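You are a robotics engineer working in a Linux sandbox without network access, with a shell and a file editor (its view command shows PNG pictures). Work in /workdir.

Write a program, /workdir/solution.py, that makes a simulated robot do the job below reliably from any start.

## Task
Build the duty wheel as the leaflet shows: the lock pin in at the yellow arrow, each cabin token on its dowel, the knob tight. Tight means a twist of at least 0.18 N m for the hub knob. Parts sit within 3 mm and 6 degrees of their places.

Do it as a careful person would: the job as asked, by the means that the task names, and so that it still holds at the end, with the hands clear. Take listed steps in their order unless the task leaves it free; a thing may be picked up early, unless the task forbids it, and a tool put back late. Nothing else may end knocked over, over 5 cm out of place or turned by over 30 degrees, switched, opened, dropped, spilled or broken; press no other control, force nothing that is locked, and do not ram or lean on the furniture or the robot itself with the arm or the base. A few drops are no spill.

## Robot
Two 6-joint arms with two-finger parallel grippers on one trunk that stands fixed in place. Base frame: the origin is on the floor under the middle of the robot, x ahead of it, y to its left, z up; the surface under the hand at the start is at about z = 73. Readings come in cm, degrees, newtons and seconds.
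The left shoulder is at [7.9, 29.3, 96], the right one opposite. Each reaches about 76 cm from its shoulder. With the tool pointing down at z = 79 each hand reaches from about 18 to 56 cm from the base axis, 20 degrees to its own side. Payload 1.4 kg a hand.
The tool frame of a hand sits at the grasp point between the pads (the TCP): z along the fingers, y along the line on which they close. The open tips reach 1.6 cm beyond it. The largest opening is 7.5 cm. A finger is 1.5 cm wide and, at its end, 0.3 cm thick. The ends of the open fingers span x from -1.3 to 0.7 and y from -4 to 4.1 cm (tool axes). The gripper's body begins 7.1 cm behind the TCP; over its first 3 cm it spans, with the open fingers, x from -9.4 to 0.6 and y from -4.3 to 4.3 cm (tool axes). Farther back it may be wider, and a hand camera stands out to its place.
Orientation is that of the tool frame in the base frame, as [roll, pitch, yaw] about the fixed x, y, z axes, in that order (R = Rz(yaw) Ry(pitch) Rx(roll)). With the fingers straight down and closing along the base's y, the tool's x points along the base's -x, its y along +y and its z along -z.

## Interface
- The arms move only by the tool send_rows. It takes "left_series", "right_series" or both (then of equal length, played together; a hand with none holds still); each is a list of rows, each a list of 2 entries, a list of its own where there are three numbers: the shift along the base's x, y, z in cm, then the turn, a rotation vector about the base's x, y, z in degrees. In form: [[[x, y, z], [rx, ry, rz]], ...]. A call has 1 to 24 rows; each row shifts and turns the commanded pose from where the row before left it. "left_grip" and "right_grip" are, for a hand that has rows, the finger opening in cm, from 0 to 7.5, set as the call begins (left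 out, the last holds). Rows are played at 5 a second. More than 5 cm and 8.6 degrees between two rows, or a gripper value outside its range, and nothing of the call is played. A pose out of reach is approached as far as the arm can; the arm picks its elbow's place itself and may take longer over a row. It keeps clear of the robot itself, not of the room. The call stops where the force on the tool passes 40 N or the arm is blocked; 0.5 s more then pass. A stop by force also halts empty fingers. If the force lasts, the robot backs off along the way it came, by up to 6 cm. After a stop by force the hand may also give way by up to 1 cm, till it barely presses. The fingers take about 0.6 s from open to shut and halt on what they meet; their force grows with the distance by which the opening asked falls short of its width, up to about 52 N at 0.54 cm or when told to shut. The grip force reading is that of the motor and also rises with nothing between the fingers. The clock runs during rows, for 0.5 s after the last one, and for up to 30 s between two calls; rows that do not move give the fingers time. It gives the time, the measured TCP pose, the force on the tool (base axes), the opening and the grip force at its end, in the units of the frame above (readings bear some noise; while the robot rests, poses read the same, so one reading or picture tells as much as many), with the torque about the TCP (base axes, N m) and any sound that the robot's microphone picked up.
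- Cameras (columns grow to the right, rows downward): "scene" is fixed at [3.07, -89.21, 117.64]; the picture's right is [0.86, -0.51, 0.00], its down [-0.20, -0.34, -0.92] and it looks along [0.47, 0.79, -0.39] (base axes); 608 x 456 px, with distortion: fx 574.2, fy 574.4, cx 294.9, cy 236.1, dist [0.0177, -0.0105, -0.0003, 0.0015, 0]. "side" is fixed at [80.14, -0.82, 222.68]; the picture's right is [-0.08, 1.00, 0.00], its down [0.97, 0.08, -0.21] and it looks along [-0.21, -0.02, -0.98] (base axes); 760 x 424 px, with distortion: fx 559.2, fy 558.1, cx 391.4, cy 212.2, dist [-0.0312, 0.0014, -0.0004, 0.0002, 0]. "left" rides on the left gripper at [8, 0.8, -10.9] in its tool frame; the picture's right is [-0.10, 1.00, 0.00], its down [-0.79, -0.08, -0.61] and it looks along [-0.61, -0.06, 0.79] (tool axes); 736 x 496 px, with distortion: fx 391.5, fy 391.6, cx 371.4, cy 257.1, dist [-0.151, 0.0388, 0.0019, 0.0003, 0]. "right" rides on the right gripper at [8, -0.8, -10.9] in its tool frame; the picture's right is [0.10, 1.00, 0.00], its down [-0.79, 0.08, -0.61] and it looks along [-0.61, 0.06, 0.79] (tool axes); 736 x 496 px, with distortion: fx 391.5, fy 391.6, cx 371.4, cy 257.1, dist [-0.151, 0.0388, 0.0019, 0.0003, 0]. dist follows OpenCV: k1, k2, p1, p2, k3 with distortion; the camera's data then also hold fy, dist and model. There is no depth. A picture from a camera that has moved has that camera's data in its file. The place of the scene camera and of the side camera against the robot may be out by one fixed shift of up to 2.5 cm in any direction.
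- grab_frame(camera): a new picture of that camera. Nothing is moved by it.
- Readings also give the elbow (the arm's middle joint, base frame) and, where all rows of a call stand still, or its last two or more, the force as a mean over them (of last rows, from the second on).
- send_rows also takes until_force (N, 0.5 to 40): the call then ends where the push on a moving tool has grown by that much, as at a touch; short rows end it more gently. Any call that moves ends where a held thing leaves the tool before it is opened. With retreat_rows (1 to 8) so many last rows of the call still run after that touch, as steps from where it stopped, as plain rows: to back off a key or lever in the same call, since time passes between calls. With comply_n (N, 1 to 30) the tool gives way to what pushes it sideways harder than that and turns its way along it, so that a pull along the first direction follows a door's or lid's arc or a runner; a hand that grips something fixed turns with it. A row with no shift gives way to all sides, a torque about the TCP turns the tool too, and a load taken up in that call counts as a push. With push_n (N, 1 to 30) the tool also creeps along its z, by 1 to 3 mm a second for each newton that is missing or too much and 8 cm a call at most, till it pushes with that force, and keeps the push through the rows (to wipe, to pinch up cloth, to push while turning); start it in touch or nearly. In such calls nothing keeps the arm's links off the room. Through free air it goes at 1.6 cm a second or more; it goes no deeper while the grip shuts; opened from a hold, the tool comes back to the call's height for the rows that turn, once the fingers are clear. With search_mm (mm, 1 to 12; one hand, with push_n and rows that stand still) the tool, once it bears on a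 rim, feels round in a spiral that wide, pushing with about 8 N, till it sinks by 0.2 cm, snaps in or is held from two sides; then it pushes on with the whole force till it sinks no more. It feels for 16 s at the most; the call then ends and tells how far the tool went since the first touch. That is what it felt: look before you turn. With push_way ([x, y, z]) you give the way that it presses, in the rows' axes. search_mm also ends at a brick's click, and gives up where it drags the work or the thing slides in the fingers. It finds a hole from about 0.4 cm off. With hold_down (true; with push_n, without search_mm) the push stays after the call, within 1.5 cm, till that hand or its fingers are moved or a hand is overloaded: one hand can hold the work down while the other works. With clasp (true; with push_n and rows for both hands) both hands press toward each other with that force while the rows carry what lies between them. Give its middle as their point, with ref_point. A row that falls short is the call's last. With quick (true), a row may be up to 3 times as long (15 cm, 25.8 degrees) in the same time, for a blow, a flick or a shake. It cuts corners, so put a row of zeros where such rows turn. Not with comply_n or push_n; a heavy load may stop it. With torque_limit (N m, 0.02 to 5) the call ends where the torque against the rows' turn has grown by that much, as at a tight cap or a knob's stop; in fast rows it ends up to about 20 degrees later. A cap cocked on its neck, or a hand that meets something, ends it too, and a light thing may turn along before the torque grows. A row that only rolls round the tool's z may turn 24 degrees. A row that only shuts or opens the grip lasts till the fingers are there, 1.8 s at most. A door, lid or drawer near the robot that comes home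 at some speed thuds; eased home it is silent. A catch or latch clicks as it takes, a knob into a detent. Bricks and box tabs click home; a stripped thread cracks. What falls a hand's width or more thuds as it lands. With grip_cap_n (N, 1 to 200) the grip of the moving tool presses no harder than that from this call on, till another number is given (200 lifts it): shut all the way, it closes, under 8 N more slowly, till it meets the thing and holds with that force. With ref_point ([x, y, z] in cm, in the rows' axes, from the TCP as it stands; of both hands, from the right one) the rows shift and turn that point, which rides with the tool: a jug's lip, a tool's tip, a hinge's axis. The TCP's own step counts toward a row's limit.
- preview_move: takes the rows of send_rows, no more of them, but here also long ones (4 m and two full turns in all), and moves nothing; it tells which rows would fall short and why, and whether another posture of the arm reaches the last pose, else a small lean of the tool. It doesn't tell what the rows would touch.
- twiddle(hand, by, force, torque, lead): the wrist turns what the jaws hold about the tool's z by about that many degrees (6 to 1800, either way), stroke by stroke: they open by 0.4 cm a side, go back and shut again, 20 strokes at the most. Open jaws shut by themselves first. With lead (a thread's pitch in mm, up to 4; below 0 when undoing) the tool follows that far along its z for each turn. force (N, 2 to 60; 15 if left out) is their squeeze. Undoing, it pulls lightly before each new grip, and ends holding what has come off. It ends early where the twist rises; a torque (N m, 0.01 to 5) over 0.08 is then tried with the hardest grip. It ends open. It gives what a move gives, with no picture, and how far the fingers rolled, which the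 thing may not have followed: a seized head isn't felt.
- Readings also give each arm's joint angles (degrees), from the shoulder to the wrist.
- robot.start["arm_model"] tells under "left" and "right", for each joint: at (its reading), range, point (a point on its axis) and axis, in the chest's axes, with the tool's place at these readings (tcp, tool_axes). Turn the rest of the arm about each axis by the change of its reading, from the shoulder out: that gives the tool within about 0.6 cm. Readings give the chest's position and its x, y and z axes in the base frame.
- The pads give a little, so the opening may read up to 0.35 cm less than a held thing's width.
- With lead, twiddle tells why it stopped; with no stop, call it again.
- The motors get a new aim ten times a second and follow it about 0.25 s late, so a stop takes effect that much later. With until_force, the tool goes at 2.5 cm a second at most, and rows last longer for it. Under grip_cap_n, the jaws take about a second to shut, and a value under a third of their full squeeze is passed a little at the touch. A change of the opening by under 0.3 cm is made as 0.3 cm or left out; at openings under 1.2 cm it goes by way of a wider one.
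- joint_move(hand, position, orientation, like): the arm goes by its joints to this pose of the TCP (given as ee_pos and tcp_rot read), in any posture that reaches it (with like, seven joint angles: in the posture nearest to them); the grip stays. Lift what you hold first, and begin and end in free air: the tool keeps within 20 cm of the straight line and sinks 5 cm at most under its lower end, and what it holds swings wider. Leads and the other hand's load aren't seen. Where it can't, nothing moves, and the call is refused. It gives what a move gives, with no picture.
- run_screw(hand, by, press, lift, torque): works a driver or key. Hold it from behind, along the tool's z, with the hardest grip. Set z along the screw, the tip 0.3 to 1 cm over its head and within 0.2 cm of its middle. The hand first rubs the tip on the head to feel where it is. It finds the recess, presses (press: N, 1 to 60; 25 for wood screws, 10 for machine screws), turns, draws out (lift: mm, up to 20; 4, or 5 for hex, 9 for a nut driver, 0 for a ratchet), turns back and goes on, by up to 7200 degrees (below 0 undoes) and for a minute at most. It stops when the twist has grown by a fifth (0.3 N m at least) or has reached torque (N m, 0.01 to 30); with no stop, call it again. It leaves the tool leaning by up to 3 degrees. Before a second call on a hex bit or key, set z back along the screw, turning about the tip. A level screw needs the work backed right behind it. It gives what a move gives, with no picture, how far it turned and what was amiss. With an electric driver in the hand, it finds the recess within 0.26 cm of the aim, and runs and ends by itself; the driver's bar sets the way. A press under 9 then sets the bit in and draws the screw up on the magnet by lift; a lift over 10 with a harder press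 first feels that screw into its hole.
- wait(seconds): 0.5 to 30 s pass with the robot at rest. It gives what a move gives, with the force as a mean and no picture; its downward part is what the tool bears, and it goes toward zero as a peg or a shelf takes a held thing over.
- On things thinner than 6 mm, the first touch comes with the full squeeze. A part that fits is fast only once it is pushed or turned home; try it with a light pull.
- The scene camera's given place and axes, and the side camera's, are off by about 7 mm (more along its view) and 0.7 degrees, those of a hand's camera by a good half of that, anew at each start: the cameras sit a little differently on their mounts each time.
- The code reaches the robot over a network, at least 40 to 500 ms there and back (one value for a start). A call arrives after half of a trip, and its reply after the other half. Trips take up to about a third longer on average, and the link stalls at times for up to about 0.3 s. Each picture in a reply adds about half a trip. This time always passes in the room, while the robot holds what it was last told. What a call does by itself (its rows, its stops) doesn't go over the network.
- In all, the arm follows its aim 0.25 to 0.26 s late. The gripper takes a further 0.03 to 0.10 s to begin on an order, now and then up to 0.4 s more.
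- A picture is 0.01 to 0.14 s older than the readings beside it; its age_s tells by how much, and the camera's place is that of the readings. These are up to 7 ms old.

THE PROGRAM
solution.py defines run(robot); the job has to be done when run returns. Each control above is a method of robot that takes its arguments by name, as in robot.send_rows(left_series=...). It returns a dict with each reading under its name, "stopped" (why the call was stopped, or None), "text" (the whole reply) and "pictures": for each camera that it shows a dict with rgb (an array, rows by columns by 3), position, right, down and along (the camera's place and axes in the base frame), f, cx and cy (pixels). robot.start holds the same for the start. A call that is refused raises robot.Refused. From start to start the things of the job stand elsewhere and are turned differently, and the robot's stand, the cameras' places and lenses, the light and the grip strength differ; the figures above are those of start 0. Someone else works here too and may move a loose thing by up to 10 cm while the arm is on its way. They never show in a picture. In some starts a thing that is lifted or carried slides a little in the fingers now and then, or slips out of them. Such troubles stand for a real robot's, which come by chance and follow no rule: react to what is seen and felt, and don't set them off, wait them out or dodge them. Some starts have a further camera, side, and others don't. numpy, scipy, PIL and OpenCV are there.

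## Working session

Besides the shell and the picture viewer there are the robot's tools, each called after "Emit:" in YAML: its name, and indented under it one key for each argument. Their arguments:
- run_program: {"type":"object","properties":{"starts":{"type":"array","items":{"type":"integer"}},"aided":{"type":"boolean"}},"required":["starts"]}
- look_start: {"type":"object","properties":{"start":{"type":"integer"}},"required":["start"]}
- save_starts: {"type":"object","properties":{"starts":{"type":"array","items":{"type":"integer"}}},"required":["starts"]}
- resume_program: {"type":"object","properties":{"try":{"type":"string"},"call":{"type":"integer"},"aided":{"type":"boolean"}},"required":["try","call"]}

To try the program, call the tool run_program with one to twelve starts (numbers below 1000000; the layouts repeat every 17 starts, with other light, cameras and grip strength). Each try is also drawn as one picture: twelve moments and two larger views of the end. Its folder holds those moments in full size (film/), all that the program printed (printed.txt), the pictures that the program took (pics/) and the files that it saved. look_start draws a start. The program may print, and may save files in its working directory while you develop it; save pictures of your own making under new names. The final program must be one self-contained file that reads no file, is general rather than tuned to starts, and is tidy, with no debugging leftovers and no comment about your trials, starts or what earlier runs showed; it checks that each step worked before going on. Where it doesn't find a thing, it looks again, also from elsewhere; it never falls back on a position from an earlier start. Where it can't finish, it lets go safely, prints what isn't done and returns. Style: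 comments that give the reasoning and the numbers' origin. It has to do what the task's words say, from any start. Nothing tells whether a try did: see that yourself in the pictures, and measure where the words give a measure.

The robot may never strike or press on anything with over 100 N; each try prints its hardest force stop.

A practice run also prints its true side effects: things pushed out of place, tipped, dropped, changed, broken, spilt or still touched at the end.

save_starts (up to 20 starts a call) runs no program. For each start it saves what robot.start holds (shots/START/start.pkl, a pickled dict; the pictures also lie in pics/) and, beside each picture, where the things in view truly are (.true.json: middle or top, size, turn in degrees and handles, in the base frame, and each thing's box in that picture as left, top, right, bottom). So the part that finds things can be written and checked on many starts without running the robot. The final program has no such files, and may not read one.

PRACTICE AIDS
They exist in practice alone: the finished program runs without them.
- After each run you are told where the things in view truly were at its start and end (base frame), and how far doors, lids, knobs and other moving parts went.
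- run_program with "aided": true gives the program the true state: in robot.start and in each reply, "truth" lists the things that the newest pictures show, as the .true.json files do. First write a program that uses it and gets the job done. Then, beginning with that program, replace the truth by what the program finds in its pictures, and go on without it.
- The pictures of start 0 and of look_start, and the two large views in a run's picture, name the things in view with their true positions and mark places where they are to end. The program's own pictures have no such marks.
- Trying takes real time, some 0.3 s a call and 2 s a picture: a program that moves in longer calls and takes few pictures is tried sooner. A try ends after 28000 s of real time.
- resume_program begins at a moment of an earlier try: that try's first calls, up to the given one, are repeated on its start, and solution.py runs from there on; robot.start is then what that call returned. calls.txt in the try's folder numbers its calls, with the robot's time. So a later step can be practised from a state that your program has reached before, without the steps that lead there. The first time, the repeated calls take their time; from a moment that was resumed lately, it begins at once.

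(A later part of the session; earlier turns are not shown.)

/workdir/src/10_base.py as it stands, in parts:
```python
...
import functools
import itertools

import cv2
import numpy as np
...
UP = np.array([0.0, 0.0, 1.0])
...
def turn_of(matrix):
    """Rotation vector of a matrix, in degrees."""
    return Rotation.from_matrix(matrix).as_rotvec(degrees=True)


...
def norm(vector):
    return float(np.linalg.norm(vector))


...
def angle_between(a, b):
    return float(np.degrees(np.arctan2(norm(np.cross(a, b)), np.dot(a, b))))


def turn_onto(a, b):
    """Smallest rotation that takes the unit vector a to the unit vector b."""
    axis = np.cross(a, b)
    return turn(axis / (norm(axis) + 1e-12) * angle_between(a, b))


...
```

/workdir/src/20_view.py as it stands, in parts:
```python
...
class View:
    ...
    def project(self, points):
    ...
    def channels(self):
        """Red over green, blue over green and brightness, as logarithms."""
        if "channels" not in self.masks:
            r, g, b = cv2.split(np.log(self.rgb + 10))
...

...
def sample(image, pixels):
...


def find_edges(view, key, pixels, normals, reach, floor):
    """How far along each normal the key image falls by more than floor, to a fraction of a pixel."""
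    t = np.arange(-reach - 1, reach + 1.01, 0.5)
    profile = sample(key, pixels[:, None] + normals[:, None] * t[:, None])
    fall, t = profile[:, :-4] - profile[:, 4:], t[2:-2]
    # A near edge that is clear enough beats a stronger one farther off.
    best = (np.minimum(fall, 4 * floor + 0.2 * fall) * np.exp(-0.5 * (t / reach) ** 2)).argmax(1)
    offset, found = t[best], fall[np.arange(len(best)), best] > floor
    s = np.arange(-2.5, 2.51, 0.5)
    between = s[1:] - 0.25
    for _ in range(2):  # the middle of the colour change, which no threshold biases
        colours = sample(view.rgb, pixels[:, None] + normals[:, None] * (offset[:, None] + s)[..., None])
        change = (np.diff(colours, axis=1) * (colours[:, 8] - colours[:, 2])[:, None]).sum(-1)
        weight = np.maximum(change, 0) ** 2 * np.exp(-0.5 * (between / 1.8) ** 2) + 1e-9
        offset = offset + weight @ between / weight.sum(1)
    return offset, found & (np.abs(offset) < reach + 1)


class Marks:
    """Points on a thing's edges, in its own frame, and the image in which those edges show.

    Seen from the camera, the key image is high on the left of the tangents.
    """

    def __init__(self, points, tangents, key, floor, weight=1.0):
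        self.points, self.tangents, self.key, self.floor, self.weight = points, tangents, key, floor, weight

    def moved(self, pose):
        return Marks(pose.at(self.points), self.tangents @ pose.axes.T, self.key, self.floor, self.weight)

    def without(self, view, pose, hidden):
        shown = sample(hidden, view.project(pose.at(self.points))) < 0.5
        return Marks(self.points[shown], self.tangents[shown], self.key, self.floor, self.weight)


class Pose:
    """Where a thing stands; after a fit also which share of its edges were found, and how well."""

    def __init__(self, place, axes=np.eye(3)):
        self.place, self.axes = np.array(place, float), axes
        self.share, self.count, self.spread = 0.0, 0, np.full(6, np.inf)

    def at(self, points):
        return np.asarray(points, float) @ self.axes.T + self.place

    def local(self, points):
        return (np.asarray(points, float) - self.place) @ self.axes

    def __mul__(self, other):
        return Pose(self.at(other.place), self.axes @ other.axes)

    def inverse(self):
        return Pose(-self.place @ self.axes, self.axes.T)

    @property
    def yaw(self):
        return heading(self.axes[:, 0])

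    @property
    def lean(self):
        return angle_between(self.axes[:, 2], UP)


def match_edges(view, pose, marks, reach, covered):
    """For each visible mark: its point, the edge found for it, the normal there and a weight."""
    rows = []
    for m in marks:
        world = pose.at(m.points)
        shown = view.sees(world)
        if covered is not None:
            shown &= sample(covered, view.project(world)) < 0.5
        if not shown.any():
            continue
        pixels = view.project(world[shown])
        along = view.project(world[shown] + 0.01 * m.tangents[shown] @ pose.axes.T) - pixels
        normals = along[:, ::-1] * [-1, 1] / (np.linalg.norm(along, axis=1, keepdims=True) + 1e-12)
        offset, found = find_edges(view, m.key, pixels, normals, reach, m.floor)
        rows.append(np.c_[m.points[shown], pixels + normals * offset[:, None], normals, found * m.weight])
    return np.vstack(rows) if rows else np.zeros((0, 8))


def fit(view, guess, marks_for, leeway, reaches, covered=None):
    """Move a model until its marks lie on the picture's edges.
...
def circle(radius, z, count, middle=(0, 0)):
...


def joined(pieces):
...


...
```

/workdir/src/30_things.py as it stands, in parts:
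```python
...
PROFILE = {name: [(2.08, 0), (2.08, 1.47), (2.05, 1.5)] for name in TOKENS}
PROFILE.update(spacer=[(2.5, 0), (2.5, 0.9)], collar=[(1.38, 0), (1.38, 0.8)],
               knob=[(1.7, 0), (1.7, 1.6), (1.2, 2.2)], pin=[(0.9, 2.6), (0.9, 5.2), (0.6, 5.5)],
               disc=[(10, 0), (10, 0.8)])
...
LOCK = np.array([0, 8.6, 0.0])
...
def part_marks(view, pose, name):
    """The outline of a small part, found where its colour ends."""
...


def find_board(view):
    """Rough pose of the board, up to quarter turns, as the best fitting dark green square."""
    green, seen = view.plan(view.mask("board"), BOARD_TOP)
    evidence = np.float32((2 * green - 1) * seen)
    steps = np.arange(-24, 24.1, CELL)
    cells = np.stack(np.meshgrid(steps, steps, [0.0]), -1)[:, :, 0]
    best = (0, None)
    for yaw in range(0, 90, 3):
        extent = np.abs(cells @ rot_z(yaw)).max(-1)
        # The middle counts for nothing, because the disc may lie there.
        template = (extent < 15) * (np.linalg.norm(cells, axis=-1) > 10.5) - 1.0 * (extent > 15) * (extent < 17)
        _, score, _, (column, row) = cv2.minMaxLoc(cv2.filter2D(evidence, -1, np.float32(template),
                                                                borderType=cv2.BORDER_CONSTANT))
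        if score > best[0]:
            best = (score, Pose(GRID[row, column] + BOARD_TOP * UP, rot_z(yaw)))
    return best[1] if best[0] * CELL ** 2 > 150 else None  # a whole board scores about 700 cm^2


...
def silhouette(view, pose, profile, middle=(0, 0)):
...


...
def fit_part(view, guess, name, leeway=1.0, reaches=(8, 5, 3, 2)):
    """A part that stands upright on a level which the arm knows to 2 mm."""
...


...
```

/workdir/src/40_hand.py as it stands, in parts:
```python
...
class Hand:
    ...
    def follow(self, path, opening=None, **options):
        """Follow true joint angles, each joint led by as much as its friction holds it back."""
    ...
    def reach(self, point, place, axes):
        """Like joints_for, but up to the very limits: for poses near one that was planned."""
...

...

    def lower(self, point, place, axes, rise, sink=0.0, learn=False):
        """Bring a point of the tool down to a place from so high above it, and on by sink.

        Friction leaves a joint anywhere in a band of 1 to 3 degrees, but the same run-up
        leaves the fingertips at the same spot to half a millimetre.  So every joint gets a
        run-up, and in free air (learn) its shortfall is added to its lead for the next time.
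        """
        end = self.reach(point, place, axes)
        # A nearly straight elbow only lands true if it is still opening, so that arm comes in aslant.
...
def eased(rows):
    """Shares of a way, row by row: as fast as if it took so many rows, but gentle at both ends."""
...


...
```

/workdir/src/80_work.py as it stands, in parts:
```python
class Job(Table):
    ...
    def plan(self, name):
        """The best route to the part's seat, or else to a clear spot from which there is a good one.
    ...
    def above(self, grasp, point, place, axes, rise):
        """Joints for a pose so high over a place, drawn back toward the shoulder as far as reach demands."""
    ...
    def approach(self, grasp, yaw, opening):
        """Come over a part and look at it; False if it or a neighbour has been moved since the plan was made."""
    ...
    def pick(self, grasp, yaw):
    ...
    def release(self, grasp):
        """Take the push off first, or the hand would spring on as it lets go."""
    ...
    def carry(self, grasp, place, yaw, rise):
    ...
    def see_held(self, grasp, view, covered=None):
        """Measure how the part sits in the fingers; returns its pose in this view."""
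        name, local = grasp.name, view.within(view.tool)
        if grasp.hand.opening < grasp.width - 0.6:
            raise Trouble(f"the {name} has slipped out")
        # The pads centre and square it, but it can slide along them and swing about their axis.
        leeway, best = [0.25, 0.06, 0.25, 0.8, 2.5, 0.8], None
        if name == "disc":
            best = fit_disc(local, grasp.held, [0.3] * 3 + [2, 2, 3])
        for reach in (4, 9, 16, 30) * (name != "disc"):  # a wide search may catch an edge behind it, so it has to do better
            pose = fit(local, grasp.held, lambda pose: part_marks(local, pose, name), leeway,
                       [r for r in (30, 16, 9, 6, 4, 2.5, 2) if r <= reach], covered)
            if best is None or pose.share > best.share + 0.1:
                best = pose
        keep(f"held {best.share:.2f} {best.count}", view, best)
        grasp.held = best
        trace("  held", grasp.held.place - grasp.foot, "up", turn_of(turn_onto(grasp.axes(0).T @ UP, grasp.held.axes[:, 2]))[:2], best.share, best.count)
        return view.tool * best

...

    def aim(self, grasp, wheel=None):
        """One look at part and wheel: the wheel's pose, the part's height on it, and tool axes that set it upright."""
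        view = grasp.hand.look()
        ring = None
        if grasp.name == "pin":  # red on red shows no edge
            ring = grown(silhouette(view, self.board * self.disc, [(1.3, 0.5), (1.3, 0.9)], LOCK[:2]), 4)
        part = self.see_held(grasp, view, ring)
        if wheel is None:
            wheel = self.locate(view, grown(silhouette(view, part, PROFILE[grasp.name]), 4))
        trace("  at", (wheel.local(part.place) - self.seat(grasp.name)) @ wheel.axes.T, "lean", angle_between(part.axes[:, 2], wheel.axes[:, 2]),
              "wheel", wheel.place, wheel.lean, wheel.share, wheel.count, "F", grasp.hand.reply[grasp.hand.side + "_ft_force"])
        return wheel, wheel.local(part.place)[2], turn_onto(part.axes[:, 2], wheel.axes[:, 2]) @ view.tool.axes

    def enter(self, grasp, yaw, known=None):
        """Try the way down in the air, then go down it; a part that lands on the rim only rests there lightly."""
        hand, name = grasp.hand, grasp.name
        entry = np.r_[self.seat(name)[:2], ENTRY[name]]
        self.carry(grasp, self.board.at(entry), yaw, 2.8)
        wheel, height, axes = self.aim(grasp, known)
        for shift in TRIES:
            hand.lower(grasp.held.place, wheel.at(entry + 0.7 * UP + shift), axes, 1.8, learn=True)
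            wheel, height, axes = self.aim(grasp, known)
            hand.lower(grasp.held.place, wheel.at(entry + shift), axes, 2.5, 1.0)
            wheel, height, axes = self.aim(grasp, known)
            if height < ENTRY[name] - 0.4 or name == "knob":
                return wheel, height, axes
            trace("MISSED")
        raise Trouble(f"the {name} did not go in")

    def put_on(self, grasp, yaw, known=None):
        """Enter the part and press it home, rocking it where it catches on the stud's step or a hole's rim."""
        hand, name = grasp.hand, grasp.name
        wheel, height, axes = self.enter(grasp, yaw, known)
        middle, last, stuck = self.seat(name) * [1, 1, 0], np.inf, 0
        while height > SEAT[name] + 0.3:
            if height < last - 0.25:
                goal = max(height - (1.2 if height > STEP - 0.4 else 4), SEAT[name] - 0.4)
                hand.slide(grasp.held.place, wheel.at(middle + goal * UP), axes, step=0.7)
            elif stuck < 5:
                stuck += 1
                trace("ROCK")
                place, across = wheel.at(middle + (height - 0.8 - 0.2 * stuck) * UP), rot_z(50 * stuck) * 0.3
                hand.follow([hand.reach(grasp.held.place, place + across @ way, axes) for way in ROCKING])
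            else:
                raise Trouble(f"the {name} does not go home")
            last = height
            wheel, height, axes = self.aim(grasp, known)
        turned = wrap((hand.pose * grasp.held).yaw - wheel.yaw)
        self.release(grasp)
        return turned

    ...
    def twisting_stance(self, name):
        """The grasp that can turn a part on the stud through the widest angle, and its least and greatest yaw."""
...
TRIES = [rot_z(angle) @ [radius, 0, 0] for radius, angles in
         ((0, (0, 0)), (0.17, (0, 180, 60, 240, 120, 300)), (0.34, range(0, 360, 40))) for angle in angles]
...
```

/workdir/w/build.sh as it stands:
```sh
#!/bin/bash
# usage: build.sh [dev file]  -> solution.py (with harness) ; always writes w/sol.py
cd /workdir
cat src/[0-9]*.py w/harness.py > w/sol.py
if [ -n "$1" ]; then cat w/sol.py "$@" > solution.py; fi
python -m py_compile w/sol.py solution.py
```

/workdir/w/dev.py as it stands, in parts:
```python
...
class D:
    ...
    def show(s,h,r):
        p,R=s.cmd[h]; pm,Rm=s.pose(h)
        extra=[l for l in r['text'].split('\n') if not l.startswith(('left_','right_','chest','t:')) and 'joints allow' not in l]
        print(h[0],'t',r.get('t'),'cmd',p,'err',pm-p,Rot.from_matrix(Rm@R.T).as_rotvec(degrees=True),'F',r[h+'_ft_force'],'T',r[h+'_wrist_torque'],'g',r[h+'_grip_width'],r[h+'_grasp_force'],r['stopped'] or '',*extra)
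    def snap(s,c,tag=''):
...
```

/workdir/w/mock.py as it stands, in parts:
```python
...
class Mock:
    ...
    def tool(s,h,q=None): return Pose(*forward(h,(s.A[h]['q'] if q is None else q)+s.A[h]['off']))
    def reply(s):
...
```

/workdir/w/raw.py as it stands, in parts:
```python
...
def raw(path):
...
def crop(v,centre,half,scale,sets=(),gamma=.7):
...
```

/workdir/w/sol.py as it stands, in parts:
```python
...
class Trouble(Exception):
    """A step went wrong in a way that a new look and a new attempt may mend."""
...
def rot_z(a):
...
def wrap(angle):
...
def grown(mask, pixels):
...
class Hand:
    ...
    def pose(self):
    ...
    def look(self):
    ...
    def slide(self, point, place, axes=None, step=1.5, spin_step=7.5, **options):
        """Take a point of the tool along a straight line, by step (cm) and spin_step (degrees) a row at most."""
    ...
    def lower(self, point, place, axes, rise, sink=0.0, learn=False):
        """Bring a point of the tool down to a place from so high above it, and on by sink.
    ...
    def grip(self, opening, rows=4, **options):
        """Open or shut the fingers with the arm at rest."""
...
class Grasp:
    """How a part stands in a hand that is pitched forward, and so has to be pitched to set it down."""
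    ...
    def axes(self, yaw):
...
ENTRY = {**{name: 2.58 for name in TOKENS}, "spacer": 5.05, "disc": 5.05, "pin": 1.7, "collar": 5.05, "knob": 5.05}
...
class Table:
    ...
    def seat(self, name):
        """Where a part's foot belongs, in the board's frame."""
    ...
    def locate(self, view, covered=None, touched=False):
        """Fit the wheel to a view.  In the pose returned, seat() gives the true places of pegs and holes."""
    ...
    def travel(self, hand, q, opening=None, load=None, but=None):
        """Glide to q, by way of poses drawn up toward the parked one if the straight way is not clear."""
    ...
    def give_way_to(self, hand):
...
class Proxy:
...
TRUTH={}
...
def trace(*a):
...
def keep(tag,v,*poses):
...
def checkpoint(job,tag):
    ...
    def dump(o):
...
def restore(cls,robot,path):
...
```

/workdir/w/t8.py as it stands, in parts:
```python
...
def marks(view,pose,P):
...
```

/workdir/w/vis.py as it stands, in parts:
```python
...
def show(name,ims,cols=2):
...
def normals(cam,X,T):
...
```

```bash
cd /workdir && python - <<'EOF'
p='src/20_view.py'; s=open(p).read()
s=s.replace('''def find_edges(view, key, pixels, normals, reach, floor):
    """How far along each normal the key image falls by more than floor, to a fraction of a pixel."""
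    t = np.arange(-reach - 1, reach + 1.01, 0.5)
    profile = sample(key, pixels[:, None] + normals[:, None] * t[:, None])
    fall, t = profile[:, :-4] - profile[:, 4:], t[2:-2]
''','''def find_edges(view, marks, pixels, normals, reach):
    """How far along each normal the key image falls by more than floor, to a fraction of a pixel."""
    t = np.arange(-reach - 1, reach + 1.01, 0.5)
    profile = sample(marks.key, pixels[:, None] + normals[:, None] * t[:, None])
    fall, t, floor = profile[:, :-4] - profile[:, 4:], t[2:-2], marks.floor
    if marks.either_way:
        fall = np.abs(fall)
''')
s=s.replace("find_edges(view, m.key, pixels, normals, reach, m.floor)","find_edges(view, m, pixels, normals, reach)")
a=s.index('class Marks:'); b=s.index('class Pose:')
s=s[:a]+'''@dataclass
class Marks:
    """Points on a thing's edges, in its own frame, and the image in which those edges show.

    Seen from the camera, the key image is higher by floor or more on the left of the tangents.
    """

    points: np.ndarray
    tangents: np.ndarray
    key: np.ndarray
    floor: float
    weight: float = 1.0
    either_way: bool = False

    def moved(self, pose):
        return replace(self, points=pose.at(self.points), tangents=self.tangents @ pose.axes.T)

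    def without(self, view, pose, hidden):
        shown = sample(hidden, view.project(pose.at(self.points))) < 0.5
        return replace(self, points=self.points[shown], tangents=self.tangents[shown])


'''+s[b:]
open(p,'w').write(s)
p='src/10_base.py'; s=open(p).read()
s=s.replace('import itertools\n','import itertools\nfrom dataclasses import dataclass, replace\n'); open(p,'w').write(s)
p='src/30_things.py'; s=open(p).read()
s=s.replace('''def find_board(view):''','''def bevel_marks(view, pose):
    """The two edges of the knob's bevel on the camera's side; its outline alone hardly shows how it leans."""
    eye = pose.local(view.place)[:2]
    points, tangents = joined([circle(radius, z, 60) for radius, z in PROFILE["knob"][1:]])
    near = points[:, :2] @ eye > 0.35 * norm(eye)
    return [Marks(points[near], tangents[near], view.channels()[2], 0.04, either_way=True)]


def find_board(view):''')
open(p,'w').write(s)
EOF
w/build.sh; cat > w/t21.py <<'EOF'
from raw import *
ims=[]
for run,n in [(4,297),(4,299),(4,303),(4,305),(4,307),(7,269),(7,271),(7,275),(7,277),(7,279)]:
    v=raw(f'/workdir/runs/021_start{run}/dbg/{n:04d}.pkl')
    g=Grasp(None,'knob',round(float(angle_between(v.tool.axes[:,2],-UP))))
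    G=Pose(v.tool.at(g.foot)-(.7 if n in (297,269) else 0)*UP)
    p=fit(v,G,lambda p:part_marks(v,p,'knob'),[.3]*3+[.3]*3,(20,12,7,4,2.5,2))
    out=[]
    for r,zc,rt in [(1.7,1.6,1.2)]:
        PROFILE['knob']=[(r,0),(r,zc),(rt,2.2)]
        q=fit(v,p,lambda p:part_marks(v,p,'knob')+bevel_marks(v,p),[.3]*3+[4]*3,(4,3,2.5,2))
        good=q.rows[:,7]>0
        print(run,n,v.tool.local(p.place)-g.foot,v.tool.local(q.place)-g.foot,turn_of(turn_onto(UP,q.axes[:,2]))@v.tool.axes,'%.2f'%q.share,'rms %.2f'%np.sqrt((q.miss[good&(abs(q.miss)<1.5)]**2).mean()),q.spread,v.tool.local(q.place+0)[1]*0)
    m=(part_marks(v,q,'knob')+bevel_marks(v,q))
    ims.append(crop(v,q.at([0,0,1.1]),60,2.6,[q.at(x.points) for x in m],gamma=.45))
cv2.imwrite('/workdir/w/a.png',np.vstack([np.hstack(ims[:5]),np.hstack(ims[5:])]))
EOF
cd w && python t21.py
```

```text
4 297 [0.24 0.21 0.63] [0.32 0.22 0.51] [-0.37 -0.04  0.3 ] 0.87 rms 0.36 [0.03 0.01 0.01 0.15 0.14 0.94] 0.0
4 299 [-0.   -0.1  -0.06] [ 0.07 -0.08 -0.16] [-0.35 -0.2   0.3 ] 0.86 rms 0.41 [0.02 0.01 0.01 0.14 0.14 0.91] -0.0
4 303 [ 0.   -0.02 -0.11] [ 0.03 -0.01 -0.14] [-0.27  0.59  0.22] 0.83 rms 0.25 [0.02 0.01 0.01 0.15 0.17 3.29] -0.0
4 305 [ 0.02 -0.   -0.15] [ 0.    0.   -0.12] [-0.24 -0.36  0.21] 0.87 rms 0.33 [0.01 0.01 0.01 0.15 0.15 3.24] 0.0
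4 307 [ 0.    0.   -0.12] [-0.   -0.01 -0.11] [ 0.11 -0.52 -0.09] 0.81 rms 0.18 [0.02 0.02 0.01 0.16 0.15 2.24] -0.0
7 269 [0.26 0.14 0.88] [0.29 0.17 0.84] [-1.36  0.29  0.37] 0.84 rms 0.62 [0.03 0.01 0.03 0.2  0.19 2.08] 0.0
7 271 [-0.02 -0.08 -0.08] [-0.01 -0.06 -0.08] [-1.21  0.11  0.33] 0.74 rms 0.54 [0.02 0.01 0.01 0.2  0.17 2.56] -0.0
7 275 [-0.02  0.   -0.09] [-0.01  0.01 -0.1 ] [-0.81  0.45  0.21] 0.74 rms 0.40 [0.01 0.01 0.01 0.23 0.2  2.98] 0.0
7 277 [ 0.01  0.02 -0.11] [ 0.    0.01 -0.11] [ 0.17 -0.37 -0.04] 0.76 rms 0.41 [0.01 0.01 0.01 0.19 0.17 3.  ] 0.0
7 279 [ 0.03  0.02 -0.1 ] [ 0.05  0.02 -0.1 ] [ 0.25  2.21 -0.11] 0.72 rms 0.48 [0.01 0.01 0.01 0.21 0.17 3.11] 0.0
```

View /workdir/w/a.png

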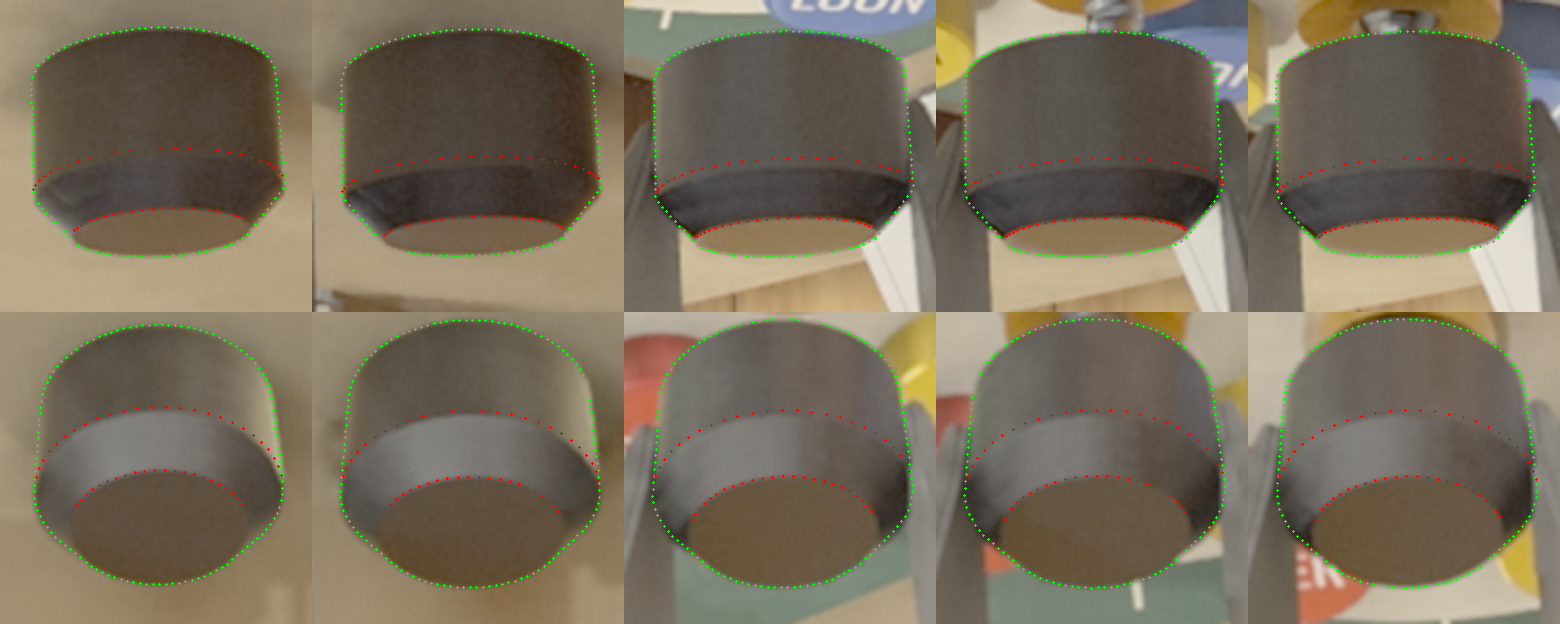

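```bash
cd /workdir && sed -i 's/(1.7,1.6,1.2)/(1.7,1.7,1.2)/' w/t21.py && (cd w && python t21.py | cut -c1-100) && python - <<'EOF'
p='src/30_things.py'; s=open(p).read()
s=s.replace('knob=[(1.7, 0), (1.7, 1.6), (1.2, 2.2)]','knob=[(1.7, 0), (1.7, 1.7), (1.2, 2.2)]'); open(p,'w').write(s)
p='src/80_work.py'; s=open(p).read()
s=s.replace('''            pose = fit(local, grasp.held, lambda pose: part_marks(local, pose, name), leeway,
                       [r for r in (30, 16, 9, 6, 4, 2.5, 2) if r <= reach], covered)
            if best is None or pose.share > best.share + 0.1:
                best = pose
''','''            pose = fit(local, grasp.held, lambda pose: part_marks(local, pose, name), leeway,
                       [r for r in (30, 16, 9, 6, 4, 2.5, 2) if r <= reach], covered)
            if best is None or pose.share > best.share + 0.1:
                best = pose
        if name == "knob":
            best = fit(local, best, lambda pose: part_marks(local, pose, name) + bevel_marks(local, pose), leeway, (6, 4, 2.5, 2))
''')
a=s.index('    def aim('); b=s.index('    def put_on(')
s=s[:a]+'''    def aim(self, grasp, wheel=None, touched=True):
        """One look at part and wheel: the wheel's pose, the part's foot on it, and tool axes that set it upright."""
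        view, ring = grasp.hand.look(), None
        if grasp.name == "pin":  # red on red shows no edge
            ring = grown(silhouette(view, self.board * self.disc, [(1.3, 0.5), (1.3, 0.9)], LOCK[:2]), 4)
        part = self.see_held(grasp, view, ring)
        if wheel is None:
            wheel = self.locate(view, grown(silhouette(view, part, PROFILE[grasp.name]), 4), touched)
        trace("  at", (wheel.local(part.place) - self.seat(grasp.name)) @ wheel.axes.T, "lean", angle_between(part.axes[:, 2], wheel.axes[:, 2]),
              "wheel", wheel.place, wheel.lean, wheel.share, wheel.count, "F", grasp.hand.reply[grasp.hand.side + "_ft_force"], "J3 %.0f" % grasp.hand.q[2])
        return wheel, wheel.local(part.place), turn_onto(part.axes[:, 2], wheel.axes[:, 2]) @ view.tool.axes

    def enter(self, grasp, yaw, known=None):
        """Try the way down in the air until it ends true, then go on down it.

        A part that lands on the rim only rests there lightly, and is tried again a little aside.
        """
        hand, name = grasp.hand, grasp.name
        entry = np.r_[self.seat(name)[:2], ENTRY[name]]
        self.carry(grasp, self.board.at(entry), yaw, 2.8)
        wheel, foot, axes = self.aim(grasp, known, False)
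        for shift in TRIES:
            for _ in range(4):
                hand.lower(grasp.held.place, wheel.at(entry + 0.7 * UP + shift), axes, 1.8, learn=True)
                wheel, foot, axes = self.aim(grasp, known, False)
                if norm((foot - entry - shift)[:2]) < 0.2 and abs(foot[2] - entry[2] - 0.7) < 0.35:
                    break
            hand.lower(grasp.held.place, wheel.at(entry + shift), axes, 2.5, 1.0)
            foot = self.aim(grasp, known)[1]
            if foot[2] < ENTRY[name] - (0.13 if name == "knob" else 0.4):
                return wheel, foot[2], axes
            trace("MISSED")
        raise Trouble(f"the {name} did not go in")

'''+s[b:]
s=s.replace('''            wheel, height, axes = self.aim(grasp, known)
        turned''','''            height = self.aim(grasp, known)[1][2]
        turned''')
open(p,'w').write(s)
EOF
cat > w/e8.py <<'EOF'


def tr(job,tag):
    h=job.grasp.hand; r=h.reply; k=TRUTH.get('hub knob',{}); b=TRUTH.get('duty board',{})
    trace(tag,'knob',k.get('centre'),k.get('yaw'),'board',b.get('centre'),b.get('yaw'),'F',r[h.side+'_ft_force'],'T',r[h.side+'_wrist_torque'],'w',h.opening,'yaw %.1f'%h.pose.yaw, r['text'][-120:] if 'sound' in r['text'].lower() else '')

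@guarded
def run(robot):
    job=restore(Job,robot,'/workdir/runs/021_start4/state_knob.pkl')
    name='knob'
    (cost,grasp,take,put),spot=job.plan(name); job.grasp=grasp; hand=grasp.hand
    job.approach(grasp,take,grasp.opening); job.pick(grasp,take)
    wheel,height,axes=job.enter(grasp,put)
    pickle.dump((grasp.hand.side,grasp.pitch,grasp.held.place,grasp.held.axes,wheel.place,wheel.axes,axes),open('grasp.pkl','wb'))
    job.grasp=None; checkpoint(job,'entered'); job.grasp=grasp
    tr(job,'entered')
    job.release(grasp); job.built.append(name); hand.look(); tr(job,'released')
    grasp,low,high=job.twisting_stance(name); job.grasp=grasp; hand=grasp.hand
    trace(hand.side,grasp.pitch,low,high)
    job.give_way_to(hand)
    place=job.board.at([0,0,4.8])
    job.travel(hand,job.above(grasp,grasp.foot,place,grasp.axes(high),5),5.4,but='knob')
    v=hand.look(); tr(job,'above'); job.built.pop(); wheel=job.locate(v)
    hand.lower(grasp.foot,wheel.at([0,0,4.8]),grasp.axes(high),3.5,learn=True)
    job.grasp=None; checkpoint(job,'ready'); job.grasp=grasp
    z=4.8
    for k in range(4):
        v=hand.look(); part=fit_part(v,wheel*Pose([0,0,z]),'knob',.4); keep('knob',v,part)
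        trace('knob at',wheel.local(part.place),part.score,'hand',wheel.local(hand.pose.at(grasp.foot)))
        hand.grip(0,5,grip_cap_n=10); hand.look(); tr(job,'gripped')
        start=hand.pose; p=start.at(grasp.foot)
        hand.slide(grasp.foot,p-.3*UP,rot_z(low-high)@start.axes); v=hand.look(); keep('turned',v); tr(job,'turned')
        trace('hand',wheel.local(hand.pose.at(grasp.foot)))
        hand.grip(5.4,3); hand.look(); tr(job,'opened')
        hand.slide(grasp.foot,p,start.axes); hand.look(); tr(job,'back')
EOF
w/build.sh w/e8.py
```

```text
4 297 [0.24 0.21 0.63] [0.33 0.23 0.49] [-0.43 -0.1   0.36] 0.96 rms 0.37 [0.03 0.01 0.01 0.13 0.13 
4 299 [-0.02 -0.1  -0.03] [ 0.08 -0.08 -0.17] [-0.42 -0.09  0.36] 0.94 rms 0.30 [0.02 0.01 0.01 0.13
4 303 [-0.   -0.02 -0.09] [ 0.04 -0.02 -0.16] [-0.23  0.82  0.19] 0.95 rms 0.21 [0.01 0.01 0.01 0.13
4 305 [ 0.01 -0.01 -0.13] [ 0.02 -0.01 -0.13] [-0.15 -0.2   0.13] 0.98 rms 0.30 [0.02 0.02 0.01 0.13
4 307 [-0.02 -0.01 -0.09] [ 0.01 -0.01 -0.12] [ 0.16 -0.4  -0.13] 0.94 rms 0.24 [0.02 0.02 0.01 0.13
7 269 [0.25 0.14 0.91] [0.26 0.17 0.9 ] [-1.47 -0.11  0.4 ] 0.80 rms 0.43 [0.01 0.01 0.01 0.18 0.17 
7 271 [-0.03 -0.07 -0.05] [-0.02 -0.05 -0.07] [-1.31 -0.26  0.35] 0.78 rms 0.39 [0.02 0.01 0.02 0.18
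7 275 [-0.02 -0.   -0.08] [-0.01  0.01 -0.09] [-0.78  0.25  0.2 ] 0.83 rms 0.33 [0.01 0.01 0.01 0.19
7 277 [-0.    0.01 -0.09] [ 0.    0.01 -0.11] [ 0.27 -0.47 -0.06] 0.87 rms 0.36 [0.02 0.01 0.02 0.17
7 279 [ 0.01  0.02 -0.07] [ 0.05  0.01 -0.1 ] [ 0.25  2.09 -0.11] 0.82 rms 0.36 [0.01 0.01 0.01 0.19
```

Emit:
resume_program:
  try: "021_start4"
  call: 292
  aided: true

```text
start 4: the program ran to its end; ended at 577 s after 29 calls; force stops 0; side effects: duty knob is still touched; picture: runs/022_start4/film.png
truly, at the start (base frame, cm): duty board middle [52.5, -11.0, 76.2], turned -90.0 degrees; spacer ring middle [62.3, 9.9, 73.4], turned 177.0 degrees; brass collar middle [41.1, 20.0, 73.4], turned -9.0 degrees; dowel disc middle [35.2, -45.3, 74.2], turned 116.0 degrees; lock pin middle [68.7, -30.3, 75.7], turned -55.0 degrees; blue cabin token middle [24.9, 11.3, 73.7], turned 95.0 degrees; yellow cabin token middle [48.6, 9.6, 73.7], turned 76.0 degrees; red cabin token middle [41.5, 33.3, 73.7], turned -17.0 degrees; green cabin token middle [32.9, 4.5, 73.7], turned 46.0 degrees; purple cabin token middle [62.1, 27.6, 73.7], turned 92.0 degrees; orange cabin token middle [55.5, 9.4, 73.7], turned -101.0 degrees; hub knob middle [57.0, 20.6, 74.1], turned 128.0 degrees; pin holder middle [62.5, -33.0, 74.6], turned -90.0 degrees
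truly, at the end (base frame, cm): duty board middle [52.5, -11.0, 76.2], turned -90.0 degrees; spacer ring middle [52.4, -11.0, 74.9], turned 166.0 degrees; brass collar middle [52.4, -10.9, 78.1], turned -45.0 degrees; dowel disc middle [52.4, -11.0, 76.5], turned -91.0 degrees; lock pin middle [61.0, -11.0, 76.2], turned -37.0 degrees; blue cabin token middle [58.1, -14.3, 76.8], turned 34.0 degrees; yellow cabin token middle [52.3, -17.6, 76.8], turned 46.0 degrees; red cabin token middle [46.6, -14.2, 76.9], turned -71.0 degrees; green cabin token middle [46.7, -7.6, 76.9], turned 30.0 degrees; purple cabin token middle [52.5, -4.3, 76.8], turned 58.0 degrees; orange cabin token middle [58.2, -7.7, 76.8], turned -136.0 degrees; hub knob middle [52.5, -11.0, 80.3], turned 100.0 degrees; pin holder middle [62.5, -33.0, 74.6], turned -90.0 degrees; leaflet middle [81.9, -9.3, 86.3], turned -89.0 degrees
CRASH the right arm was stopped: out of reach
```

```bash
cd /workdir; cut -c1-220 runs/022_start4/trace.txt; tail -5 runs/022_start4/calls.txt
```

```text
[295 528s] far [57.82 19.98 72.6 ] 0.91
[297 531s] near [57.87 20.35 72.56] 0.82 miss [0.15 0.34 0.08]
[299 535s] near [57.87 20.32 72.56] 0.76 miss [ 0.02 -0.16  0.09]
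[300 537s] grip 3.27 43.50
[303 542s]   held [ 0.05 -0.02 -0.2 ] up [-0.21  0.1 ] 0.94 118
[303 542s]   at [-0.42  0.29  3.69] lean 0.76 wheel [ 52.86 -11.83  74.4 ] 0.30 0.94 588 F [-4.7, 2.9, -1.2] J3 53
[305 546s]   held [ 0.03 -0.01 -0.17] up [-0.46  0.05] 0.98 123
[305 546s]   at [-0.12 -0.3   1.71] lean 0.30 wheel [ 53.07 -11.56  74.38] 0.35 0.96 624 F [0.9, 0.0, 1.3] J3 54
[307 550s]   held [ 0.03 -0.01 -0.17] up [-0.37  0.01] 0.99 124
[307 550s]   at [-0.08  0.01  1.71] lean 0.09 wheel [ 53.08 -11.58  74.38] 0.35 0.97 636 F [-0.4, -0.3, 0.8] J3 55
[309 554s]   held [ 0.02 -0.01 -0.16] up [-0.39  0.45] 0.95 119
[309 554s]   at [ 0.11 -0.06  0.73] lean 0.07 wheel [ 53.   -11.54  74.34] 0.35 0.96 638 F [-2.5, 0.7, 7.8] J3 56
[309 554s] CHECKPOINT entered
[309 554s] entered knob [52.5, -11.0, 80.3] 97.00 board [52.5, -11.0, 76.2] -90.00 F [-2.5, 0.7, 7.8] T [0.22, 0.07, -0.01] w 3.27 yaw 138.9 
[313 559s] released knob [52.5, -11.0, 80.3] 97.00 board [52.5, -11.0, 76.2] -90.00 F [-1.3, 0.6, -1.5] T [-0.05, -0.06, 0.0] w 4.47 yaw 138.5 
[313 559s] right 8 -78.55 121.45
[316 569s] above knob [52.5, -11.0, 80.3] 97.00 board [52.5, -11.0, 76.2] -90.00 F [-1.4, -2.2, 0.3] T [-0.05, -0.01, -0.04] w 5.35 yaw -58.6 
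[317 573s] CHECKPOINT ready
[318 573s] knob at [-0.05  0.14  4.76] 0.71 hand [-0.08  0.3   5.  ]
[320 575s] gripped knob [52.5, -11.0, 80.3] 97.00 board [52.5, -11.0, 76.2] -90.00 F [0.9, 0.1, 1.1] T [0.0, 0.01, 0.0] w 3.38 yaw -58.7 
[321 577s] CRASH Traceback (most recent call last):
  File "solution.py", line 1682, in run
    try: f(robot)
         ~^^^^^^^
  File "solution.py", line 1717, in run
    hand.slide(grasp.foot,p-.3*UP,rot_z(low-high)@start.axes); v=hand.look(); keep('turned',v); tr(job,'turned')
    ~~~~~~~~~~^^^^^^^^^^^^^^^^^^^^^^^^^^^^^^^^^^^^^^^^^^^^^^^
  File "solution.py", line 769, in slide
    self.follow([self.reach(point, start.at(point) + way * part, turn(spin * part) @ start.axes)
    ~~~~~~~~~~~^^^^^^^^^^^^^^^^^^^^^^^^^^^^^^^^^^^^^^^^^^^^^^^^^^^^^^^^^^^^^^^^^^^^^^^^^^^^^^^^^
                 for part in eased(max(norm(way) / step, norm(spin) / spin_step))], **options)
                 ^^^^^^^^^^^^^^^^^^^^^^^^^^^^^^^^^^^^^^^^^^^^^^^^^^^^^^^^^^^^^^^^^^^^^^^^^^^^^
  File "solution.py", line 751, in follow
    self.send([self.rest + 0.8 * (leads[0] - slack), *(path + leads), path[-1] + leads[-1]], opening, **options)
    ~~~~~~~~~^^^^^^^^^^^^^^^^^^^^^^^^^^^^^^^^^^^^^^^^^^^^^^^^^^^^^^^^^^^^^^^^^^^^^^^^^^^^^^^^^^^^^^^^^^^^^^^^^^^
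  File "solution.py", line 727, in send
    raise Trouble(f"the {self.side} arm was stopped: {self.reply['stopped'] or 'out of reach'}")
<run_path>.Trouble: the right arm was stopped: out of reach

317 573.4 s send_rows
318 573.4 s grab_frame
319 575.1 s send_rows
320 575.2 s grab_frame
321 576.8 s send_rows
```

```bash
cd /workdir && python - <<'EOF'
p='src/40_hand.py'; s=open(p).read()
s=s.replace('''    def lower(self, point''','''    def twist(self, point, place, axes, by, sink=0.0, step=7.5):
        """From this pose, turn about the vertical through a point of the tool, sinking evenly on the way."""
        self.follow([self.reach(point, place - sink * part * UP, rot_z(by * part) @ axes)
                     for part in eased(abs(by) / step)])

    def lower(self, point''')
open(p,'w').write(s)
p='w/e8.py'; s=open(p).read()
s=s[:s.index('    z=4.8\n')]+'''    z=4.8; by=min(high-low,150); A=grasp.axes(high)
    for k in range(7):
        v=hand.look(); wheel=job.locate(v); part=fit_part(v,wheel*Pose([0,0,z]),'knob',.4); keep('knob',v,part); z=wheel.local(part.place)[2]
        trace('knob at',wheel.local(part.place),part.score,'hand',wheel.local(hand.pose.at(grasp.foot)))
        hand.grip(0,5,grip_cap_n=10); tr(job,'gripped')
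        p=wheel.at([0,0,z])
        hand.twist(grasp.foot,p-.2*UP,A,-by,.1); v=hand.look(); keep('turned',v); tr(job,'turned')
        trace('hand',wheel.local(hand.pose.at(grasp.foot)), 'lag',hand.q-hand.reach(grasp.foot,p-.3*UP,rot_z(-by)@A))
        hand.grip(5.4,3)
        hand.twist(grasp.foot,p,rot_z(-by)@A,by); hand.look(); tr(job,'back')
'''
open(p,'w').write(s)
EOF
w/build.sh w/e8.py
```

```text
(no output)
```

Emit:
resume_program:
  try: "021_start4"
  call: 292
  aided: true

```text
start 4: the program ran to its end; ended at 675 s after 74 calls; force stops 0; side effects: none; picture: runs/023_start4/film.png
truly, at the start (base frame, cm): duty board middle [52.5, -11.0, 76.2], turned -90.0 degrees; spacer ring middle [62.3, 9.9, 73.4], turned 177.0 degrees; brass collar middle [41.1, 20.0, 73.4], turned -9.0 degrees; dowel disc middle [35.2, -45.3, 74.2], turned 116.0 degrees; lock pin middle [68.7, -30.3, 75.7], turned -55.0 degrees; blue cabin token middle [24.9, 11.3, 73.7], turned 95.0 degrees; yellow cabin token middle [48.6, 9.6, 73.7], turned 76.0 degrees; red cabin token middle [41.5, 33.3, 73.7], turned -17.0 degrees; green cabin token middle [32.9, 4.5, 73.7], turned 46.0 degrees; purple cabin token middle [62.1, 27.6, 73.7], turned 92.0 degrees; orange cabin token middle [55.5, 9.4, 73.7], turned -101.0 degrees; hub knob middle [57.0, 20.6, 74.1], turned 128.0 degrees; pin holder middle [62.5, -33.0, 74.6], turned -90.0 degrees
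truly, at the end (base frame, cm): duty board middle [52.5, -11.0, 76.2], turned -90.0 degrees; brass collar middle [52.5, -11.0, 78.1], turned -44.0 degrees; dowel disc middle [52.4, -11.0, 76.5], turned -91.0 degrees; lock pin middle [61.0, -11.1, 76.2], turned -36.0 degrees; blue cabin token middle [58.1, -14.4, 76.8], turned 34.0 degrees; yellow cabin token middle [52.4, -17.6, 76.8], turned 46.0 degrees; red cabin token middle [46.7, -14.3, 76.9], turned -71.0 degrees; green cabin token middle [46.8, -7.7, 76.9], turned 30.0 degrees; purple cabin token middle [52.5, -4.4, 76.8], turned 58.0 degrees; orange cabin token middle [58.2, -7.8, 76.8], turned -136.0 degrees; hub knob middle [52.5, -11.0, 80.0], turned 132.0 degrees; pin holder middle [62.5, -33.0, 74.6], turned -90.0 degrees; leaflet middle [81.9, -9.3, 86.3], turned -89.0 degrees
```

```bash
cd /workdir; sed -n '/ready/,$p' runs/023_start4/trace.txt | cut -c1-200 | sed 's/board .52.5, -11.0, 76.2. -90.00//'
```

```text
[317 574s] CHECKPOINT ready
[318 574s] knob at [-0.05  0.02  4.79] 0.67 hand [-0.05  0.12  5.06]
[319 576s] gripped knob [52.5, -11.0, 80.3] 98.00  F [-0.3, -0.9, 1.3] T [0.05, -0.07, -0.02] w 3.35 yaw -58.6 
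[321 582s] turned knob [52.5, -11.0, 80.3] -51.00  F [4.7, 0.8, 2.5] T [0.0, 0.0, 0.0] w 3.35 yaw 151.2 
[321 582s] hand [0.53 0.37 5.13] lag [-0.23 -0.72 -0.11  0.27 -1.28  0.15]
[324 588s] back knob [52.5, -11.0, 80.3] -51.00  F [4.6, 1.7, 0.6] T [0.06, -0.02, -0.03] w 5.45 yaw -58.9 
[325 588s] knob at [-0.05  0.01  4.75] 0.75 hand [ 0.1  -0.25  4.49]
[326 590s] gripped knob [52.5, -11.0, 80.3] -51.00  F [2.1, -0.1, -0.2] T [-0.05, 0.07, 0.0] w 3.35 yaw -58.7 
[328 596s] turned knob [52.5, -11.0, 80.2] 159.00  F [7.2, 2.2, -0.3] T [0.0, 0.08, 0.09] w 3.33 yaw 150.9 
[328 596s] hand [0.48 0.35 4.46] lag [-0.25  0.2  -0.44  0.07 -1.08 -0.18]
[331 603s] back knob [52.5, -11.0, 80.2] 159.00  F [3.0, 1.0, -1.3] T [0.0, -0.04, -0.01] w 5.42 yaw -58.9 
[332 603s] knob at [-0.05  0.    4.69] 0.73 hand [ 0.19 -0.02  4.5 ]
[333 605s] gripped knob [52.5, -11.0, 80.2] 159.00  F [0.5, 0.6, 0.4] T [-0.02, 0.01, -0.04] w 3.35 yaw -58.8 
[335 610s] turned knob [52.5, -11.0, 80.2] 9.00  F [1.9, 0.3, -2.3] T [-0.04, 0.04, 0.07] w 3.35 yaw 151.5 
[335 610s] hand [0.42 0.2  4.47] lag [-0.24  0.14 -0.48  0.34 -0.72  0.31]
[338 617s] back knob [52.5, -11.0, 80.2] 9.00  F [3.4, 1.8, -0.3] T [0.01, -0.07, -0.01] w 5.45 yaw -59.2 
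[339 617s] knob at [-0.04  0.01  4.66] 0.79 hand [ 0.32 -0.11  4.47]
[340 620s] gripped knob [52.5, -11.0, 80.2] 9.00  F [4.6, 1.8, 0.5] T [-0.04, 0.03, -0.02] w 3.35 yaw -59.0 
[342 625s] turned knob [52.5, -11.0, 80.1] -140.00  F [6.1, 0.9, -0.4] T [0.07, 0.01, 0.08] w 3.35 yaw 151.3 
[342 625s] hand [0.44 0.2  4.24] lag [-0.33  0.46 -0.64  0.34 -0.53  0.26]
[345 632s] back knob [52.5, -11.0, 80.1] -140.00  F [4.9, 1.1, -0.2] T [-0.01, -0.02, -0.04] w 5.45 yaw -58.8 
[346 632s] knob at [-0.04 -0.    4.59] 0.84 hand [0.18 0.02 4.46]
[347 634s] gripped knob [52.5, -11.0, 80.1] -140.00  F [-1.5, 0.6, -0.3] T [-0.02, 0.02, -0.03] w 3.33 yaw -58.9 
[349 639s] turned knob [52.5, -11.0, 80.1] 71.00  F [2.6, 0.4, -1.1] T [0.01, -0.04, 0.03] w 3.33 yaw 151.5 
[349 639s] hand [0.45 0.22 4.6 ] lag [-0.21 -0.07 -0.57  0.57 -0.89  0.3 ]
[352 646s] back knob [52.5, -11.0, 80.1] 71.00  F [4.0, 0.8, -2.1] T [-0.01, -0.03, -0.07] w 5.42 yaw -59.0 
[353 646s] knob at [-0.04 -0.01  4.54] 0.91 hand [0.12 0.02 4.41]
[354 648s] gripped knob [52.5, -11.0, 80.1] 71.00  F [0.7, -1.0, 0.9] T [-0.06, 0.09, -0.02] w 3.35 yaw -58.7 
[356 654s] turned knob [52.5, -11.0, 80.0] -79.00  F [5.7, 2.1, -1.2] T [-0.03, 0.04, 0.04] w 3.35 yaw 151.0 
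[356 654s] hand [0.43 0.28 4.36] lag [-0.19 -0.18  0.02 -0.08 -1.05 -0.21]
[359 660s] back knob [52.5, -11.0, 80.0] -79.00  F [3.4, 1.0, -1.0] T [0.04, -0.05, -0.03] w 5.45 yaw -58.8 
[360 660s] knob at [-0.04 -0.    4.49] 0.80 hand [ 0.19 -0.01  4.42]
[361 663s] gripped knob [52.5, -11.0, 80.0] -79.00  F [1.2, 0.9, 1.3] T [0.0, -0.02, 0.01] w 3.33 yaw -58.7 
[363 668s] turned knob [52.5, -11.0, 80.0] 132.00  F [4.8, 1.1, -0.5] T [0.03, 0.03, 0.06] w 3.33 yaw 151.3 
[363 668s] hand [0.47 0.25 4.34] lag [-0.18 -0.01 -0.36  0.28 -1.07  0.13]
[366 675s] back knob [52.5, -11.0, 80.0] 132.00  F [5.2, 1.9, 0.7] T [0.02, -0.03, -0.04] w 5.42 yaw -59.0 
```

```bash
cd /workdir && python - <<'EOF'
p='w/e8.py'; s=open(p).read()
s=s[:s.index('    z=4.8; by')]+'''    z=4.8; by=min(high-low,180); A=grasp.axes(high); end=None
    for k in range(16):
        v=hand.look(); wheel=job.locate(v); part=fit_part(v,wheel*Pose([0,0,z]),'knob',.4); keep('knob',v,part); z=wheel.local(part.place)[2]
        tr(job,'back'); trace('knob at',wheel.local(part.place),part.score,'hand',wheel.local(hand.pose.at(grasp.foot)))
        y0=TRUTH['hub knob']['yaw']
        if k and abs(wrap(last-y0-by))>15: break
        last=y0
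        hand.grip(0,4,grip_cap_n=10)
        p=wheel.at([0,0,z])
        hand.twist(grasp.foot,p,A,-by,.06); tr(job,'turned')
        trace('hand',wheel.local(hand.pose.at(grasp.foot)), 'lag',hand.q-hand.reach(grasp.foot,p-.06*UP,rot_z(-by)@A))
        hand.grip(5.4,2)
        hand.twist(grasp.foot,p,rot_z(-by)@A,by)
    job.grasp=None; checkpoint(job,'seated'); job.grasp=grasp
    p=wheel.at([0,0,z]); a=-50
    hand.twist(grasp.foot,p,A,a); tr(job,'free')
    for cap in (5,10,15,22,30,45):
        hand.grip(5.4,2); hand.twist(grasp.foot,p,rot_z(a)@A,-a-30); a=-30;  hand.twist(grasp.foot,p,rot_z(a)@A,-10); a=-40; tr(job,'free')
        hand.grip(0,8,grip_cap_n=cap); tr(job,f'cap {cap} grip {hand.reply[hand.side+"_grasp_force"]}')
        for n in range(4):
            hand.twist(grasp.foot,p,rot_z(a)@A,-5,step=2.5); a-=5
            if n==3: hand.look()
            tr(job,f'  {a}'); trace('      lag',hand.q-hand.reach(grasp.foot,p,rot_z(a)@A))
        if 'crack' in hand.reply['text']: break
    hand.grip(5.4,3); hand.look(); tr(job,'end'); trace(hand.reply['text'])
'''
s=s.replace("r['text'][-120:] if 'sound' in r['text'].lower() else ''","[l for l in r['text'].split('\\n') if any(w in l.lower() for w in ('sound','crack','click','heard'))]")
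open(p,'w').write(s)
EOF
w/build.sh w/e8.py
```

```text
(no output)
```

Emit:
resume_program:
  try: "021_start4"
  call: 292
  aided: true

```text
start 4: the program ran to its end; ended at 884 s after 174 calls; force stops 0; side effects: none; picture: runs/024_start4/film.png
truly, at the start (base frame, cm): duty board middle [52.5, -11.0, 76.2], turned -90.0 degrees; spacer ring middle [62.3, 9.9, 73.4], turned 177.0 degrees; brass collar middle [41.1, 20.0, 73.4], turned -9.0 degrees; dowel disc middle [35.2, -45.3, 74.2], turned 116.0 degrees; lock pin middle [68.7, -30.3, 75.7], turned -55.0 degrees; blue cabin token middle [24.9, 11.3, 73.7], turned 95.0 degrees; yellow cabin token middle [48.6, 9.6, 73.7], turned 76.0 degrees; red cabin token middle [41.5, 33.3, 73.7], turned -17.0 degrees; green cabin token middle [32.9, 4.5, 73.7], turned 46.0 degrees; purple cabin token middle [62.1, 27.6, 73.7], turned 92.0 degrees; orange cabin token middle [55.5, 9.4, 73.7], turned -101.0 degrees; hub knob middle [57.0, 20.6, 74.1], turned 128.0 degrees; pin holder middle [62.5, -33.0, 74.6], turned -90.0 degrees
truly, at the end (base frame, cm): duty board middle [52.1, -11.1, 76.2], turned -91.0 degrees; brass collar middle [52.1, -11.0, 78.1], turned -46.0 degrees; dowel disc middle [52.1, -11.0, 76.5], turned -91.0 degrees; lock pin middle [60.7, -11.2, 76.2], turned -37.0 degrees; blue cabin token middle [57.7, -14.5, 76.8], turned 33.0 degrees; yellow cabin token middle [52.0, -17.6, 76.8], turned 45.0 degrees; red cabin token middle [46.3, -14.2, 76.8], turned -72.0 degrees; green cabin token middle [46.5, -7.6, 76.8], turned 29.0 degrees; purple cabin token middle [52.2, -4.4, 76.8], turned 57.0 degrees; orange cabin token middle [57.9, -7.9, 76.8],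 turned -137.0 degrees; hub knob middle [52.1, -11.1, 79.6], turned 70.0 degrees; pin holder middle [62.5, -33.0, 74.6], turned -90.0 degrees; leaflet middle [81.9, -9.3, 86.3], turned -89.0 degrees
```

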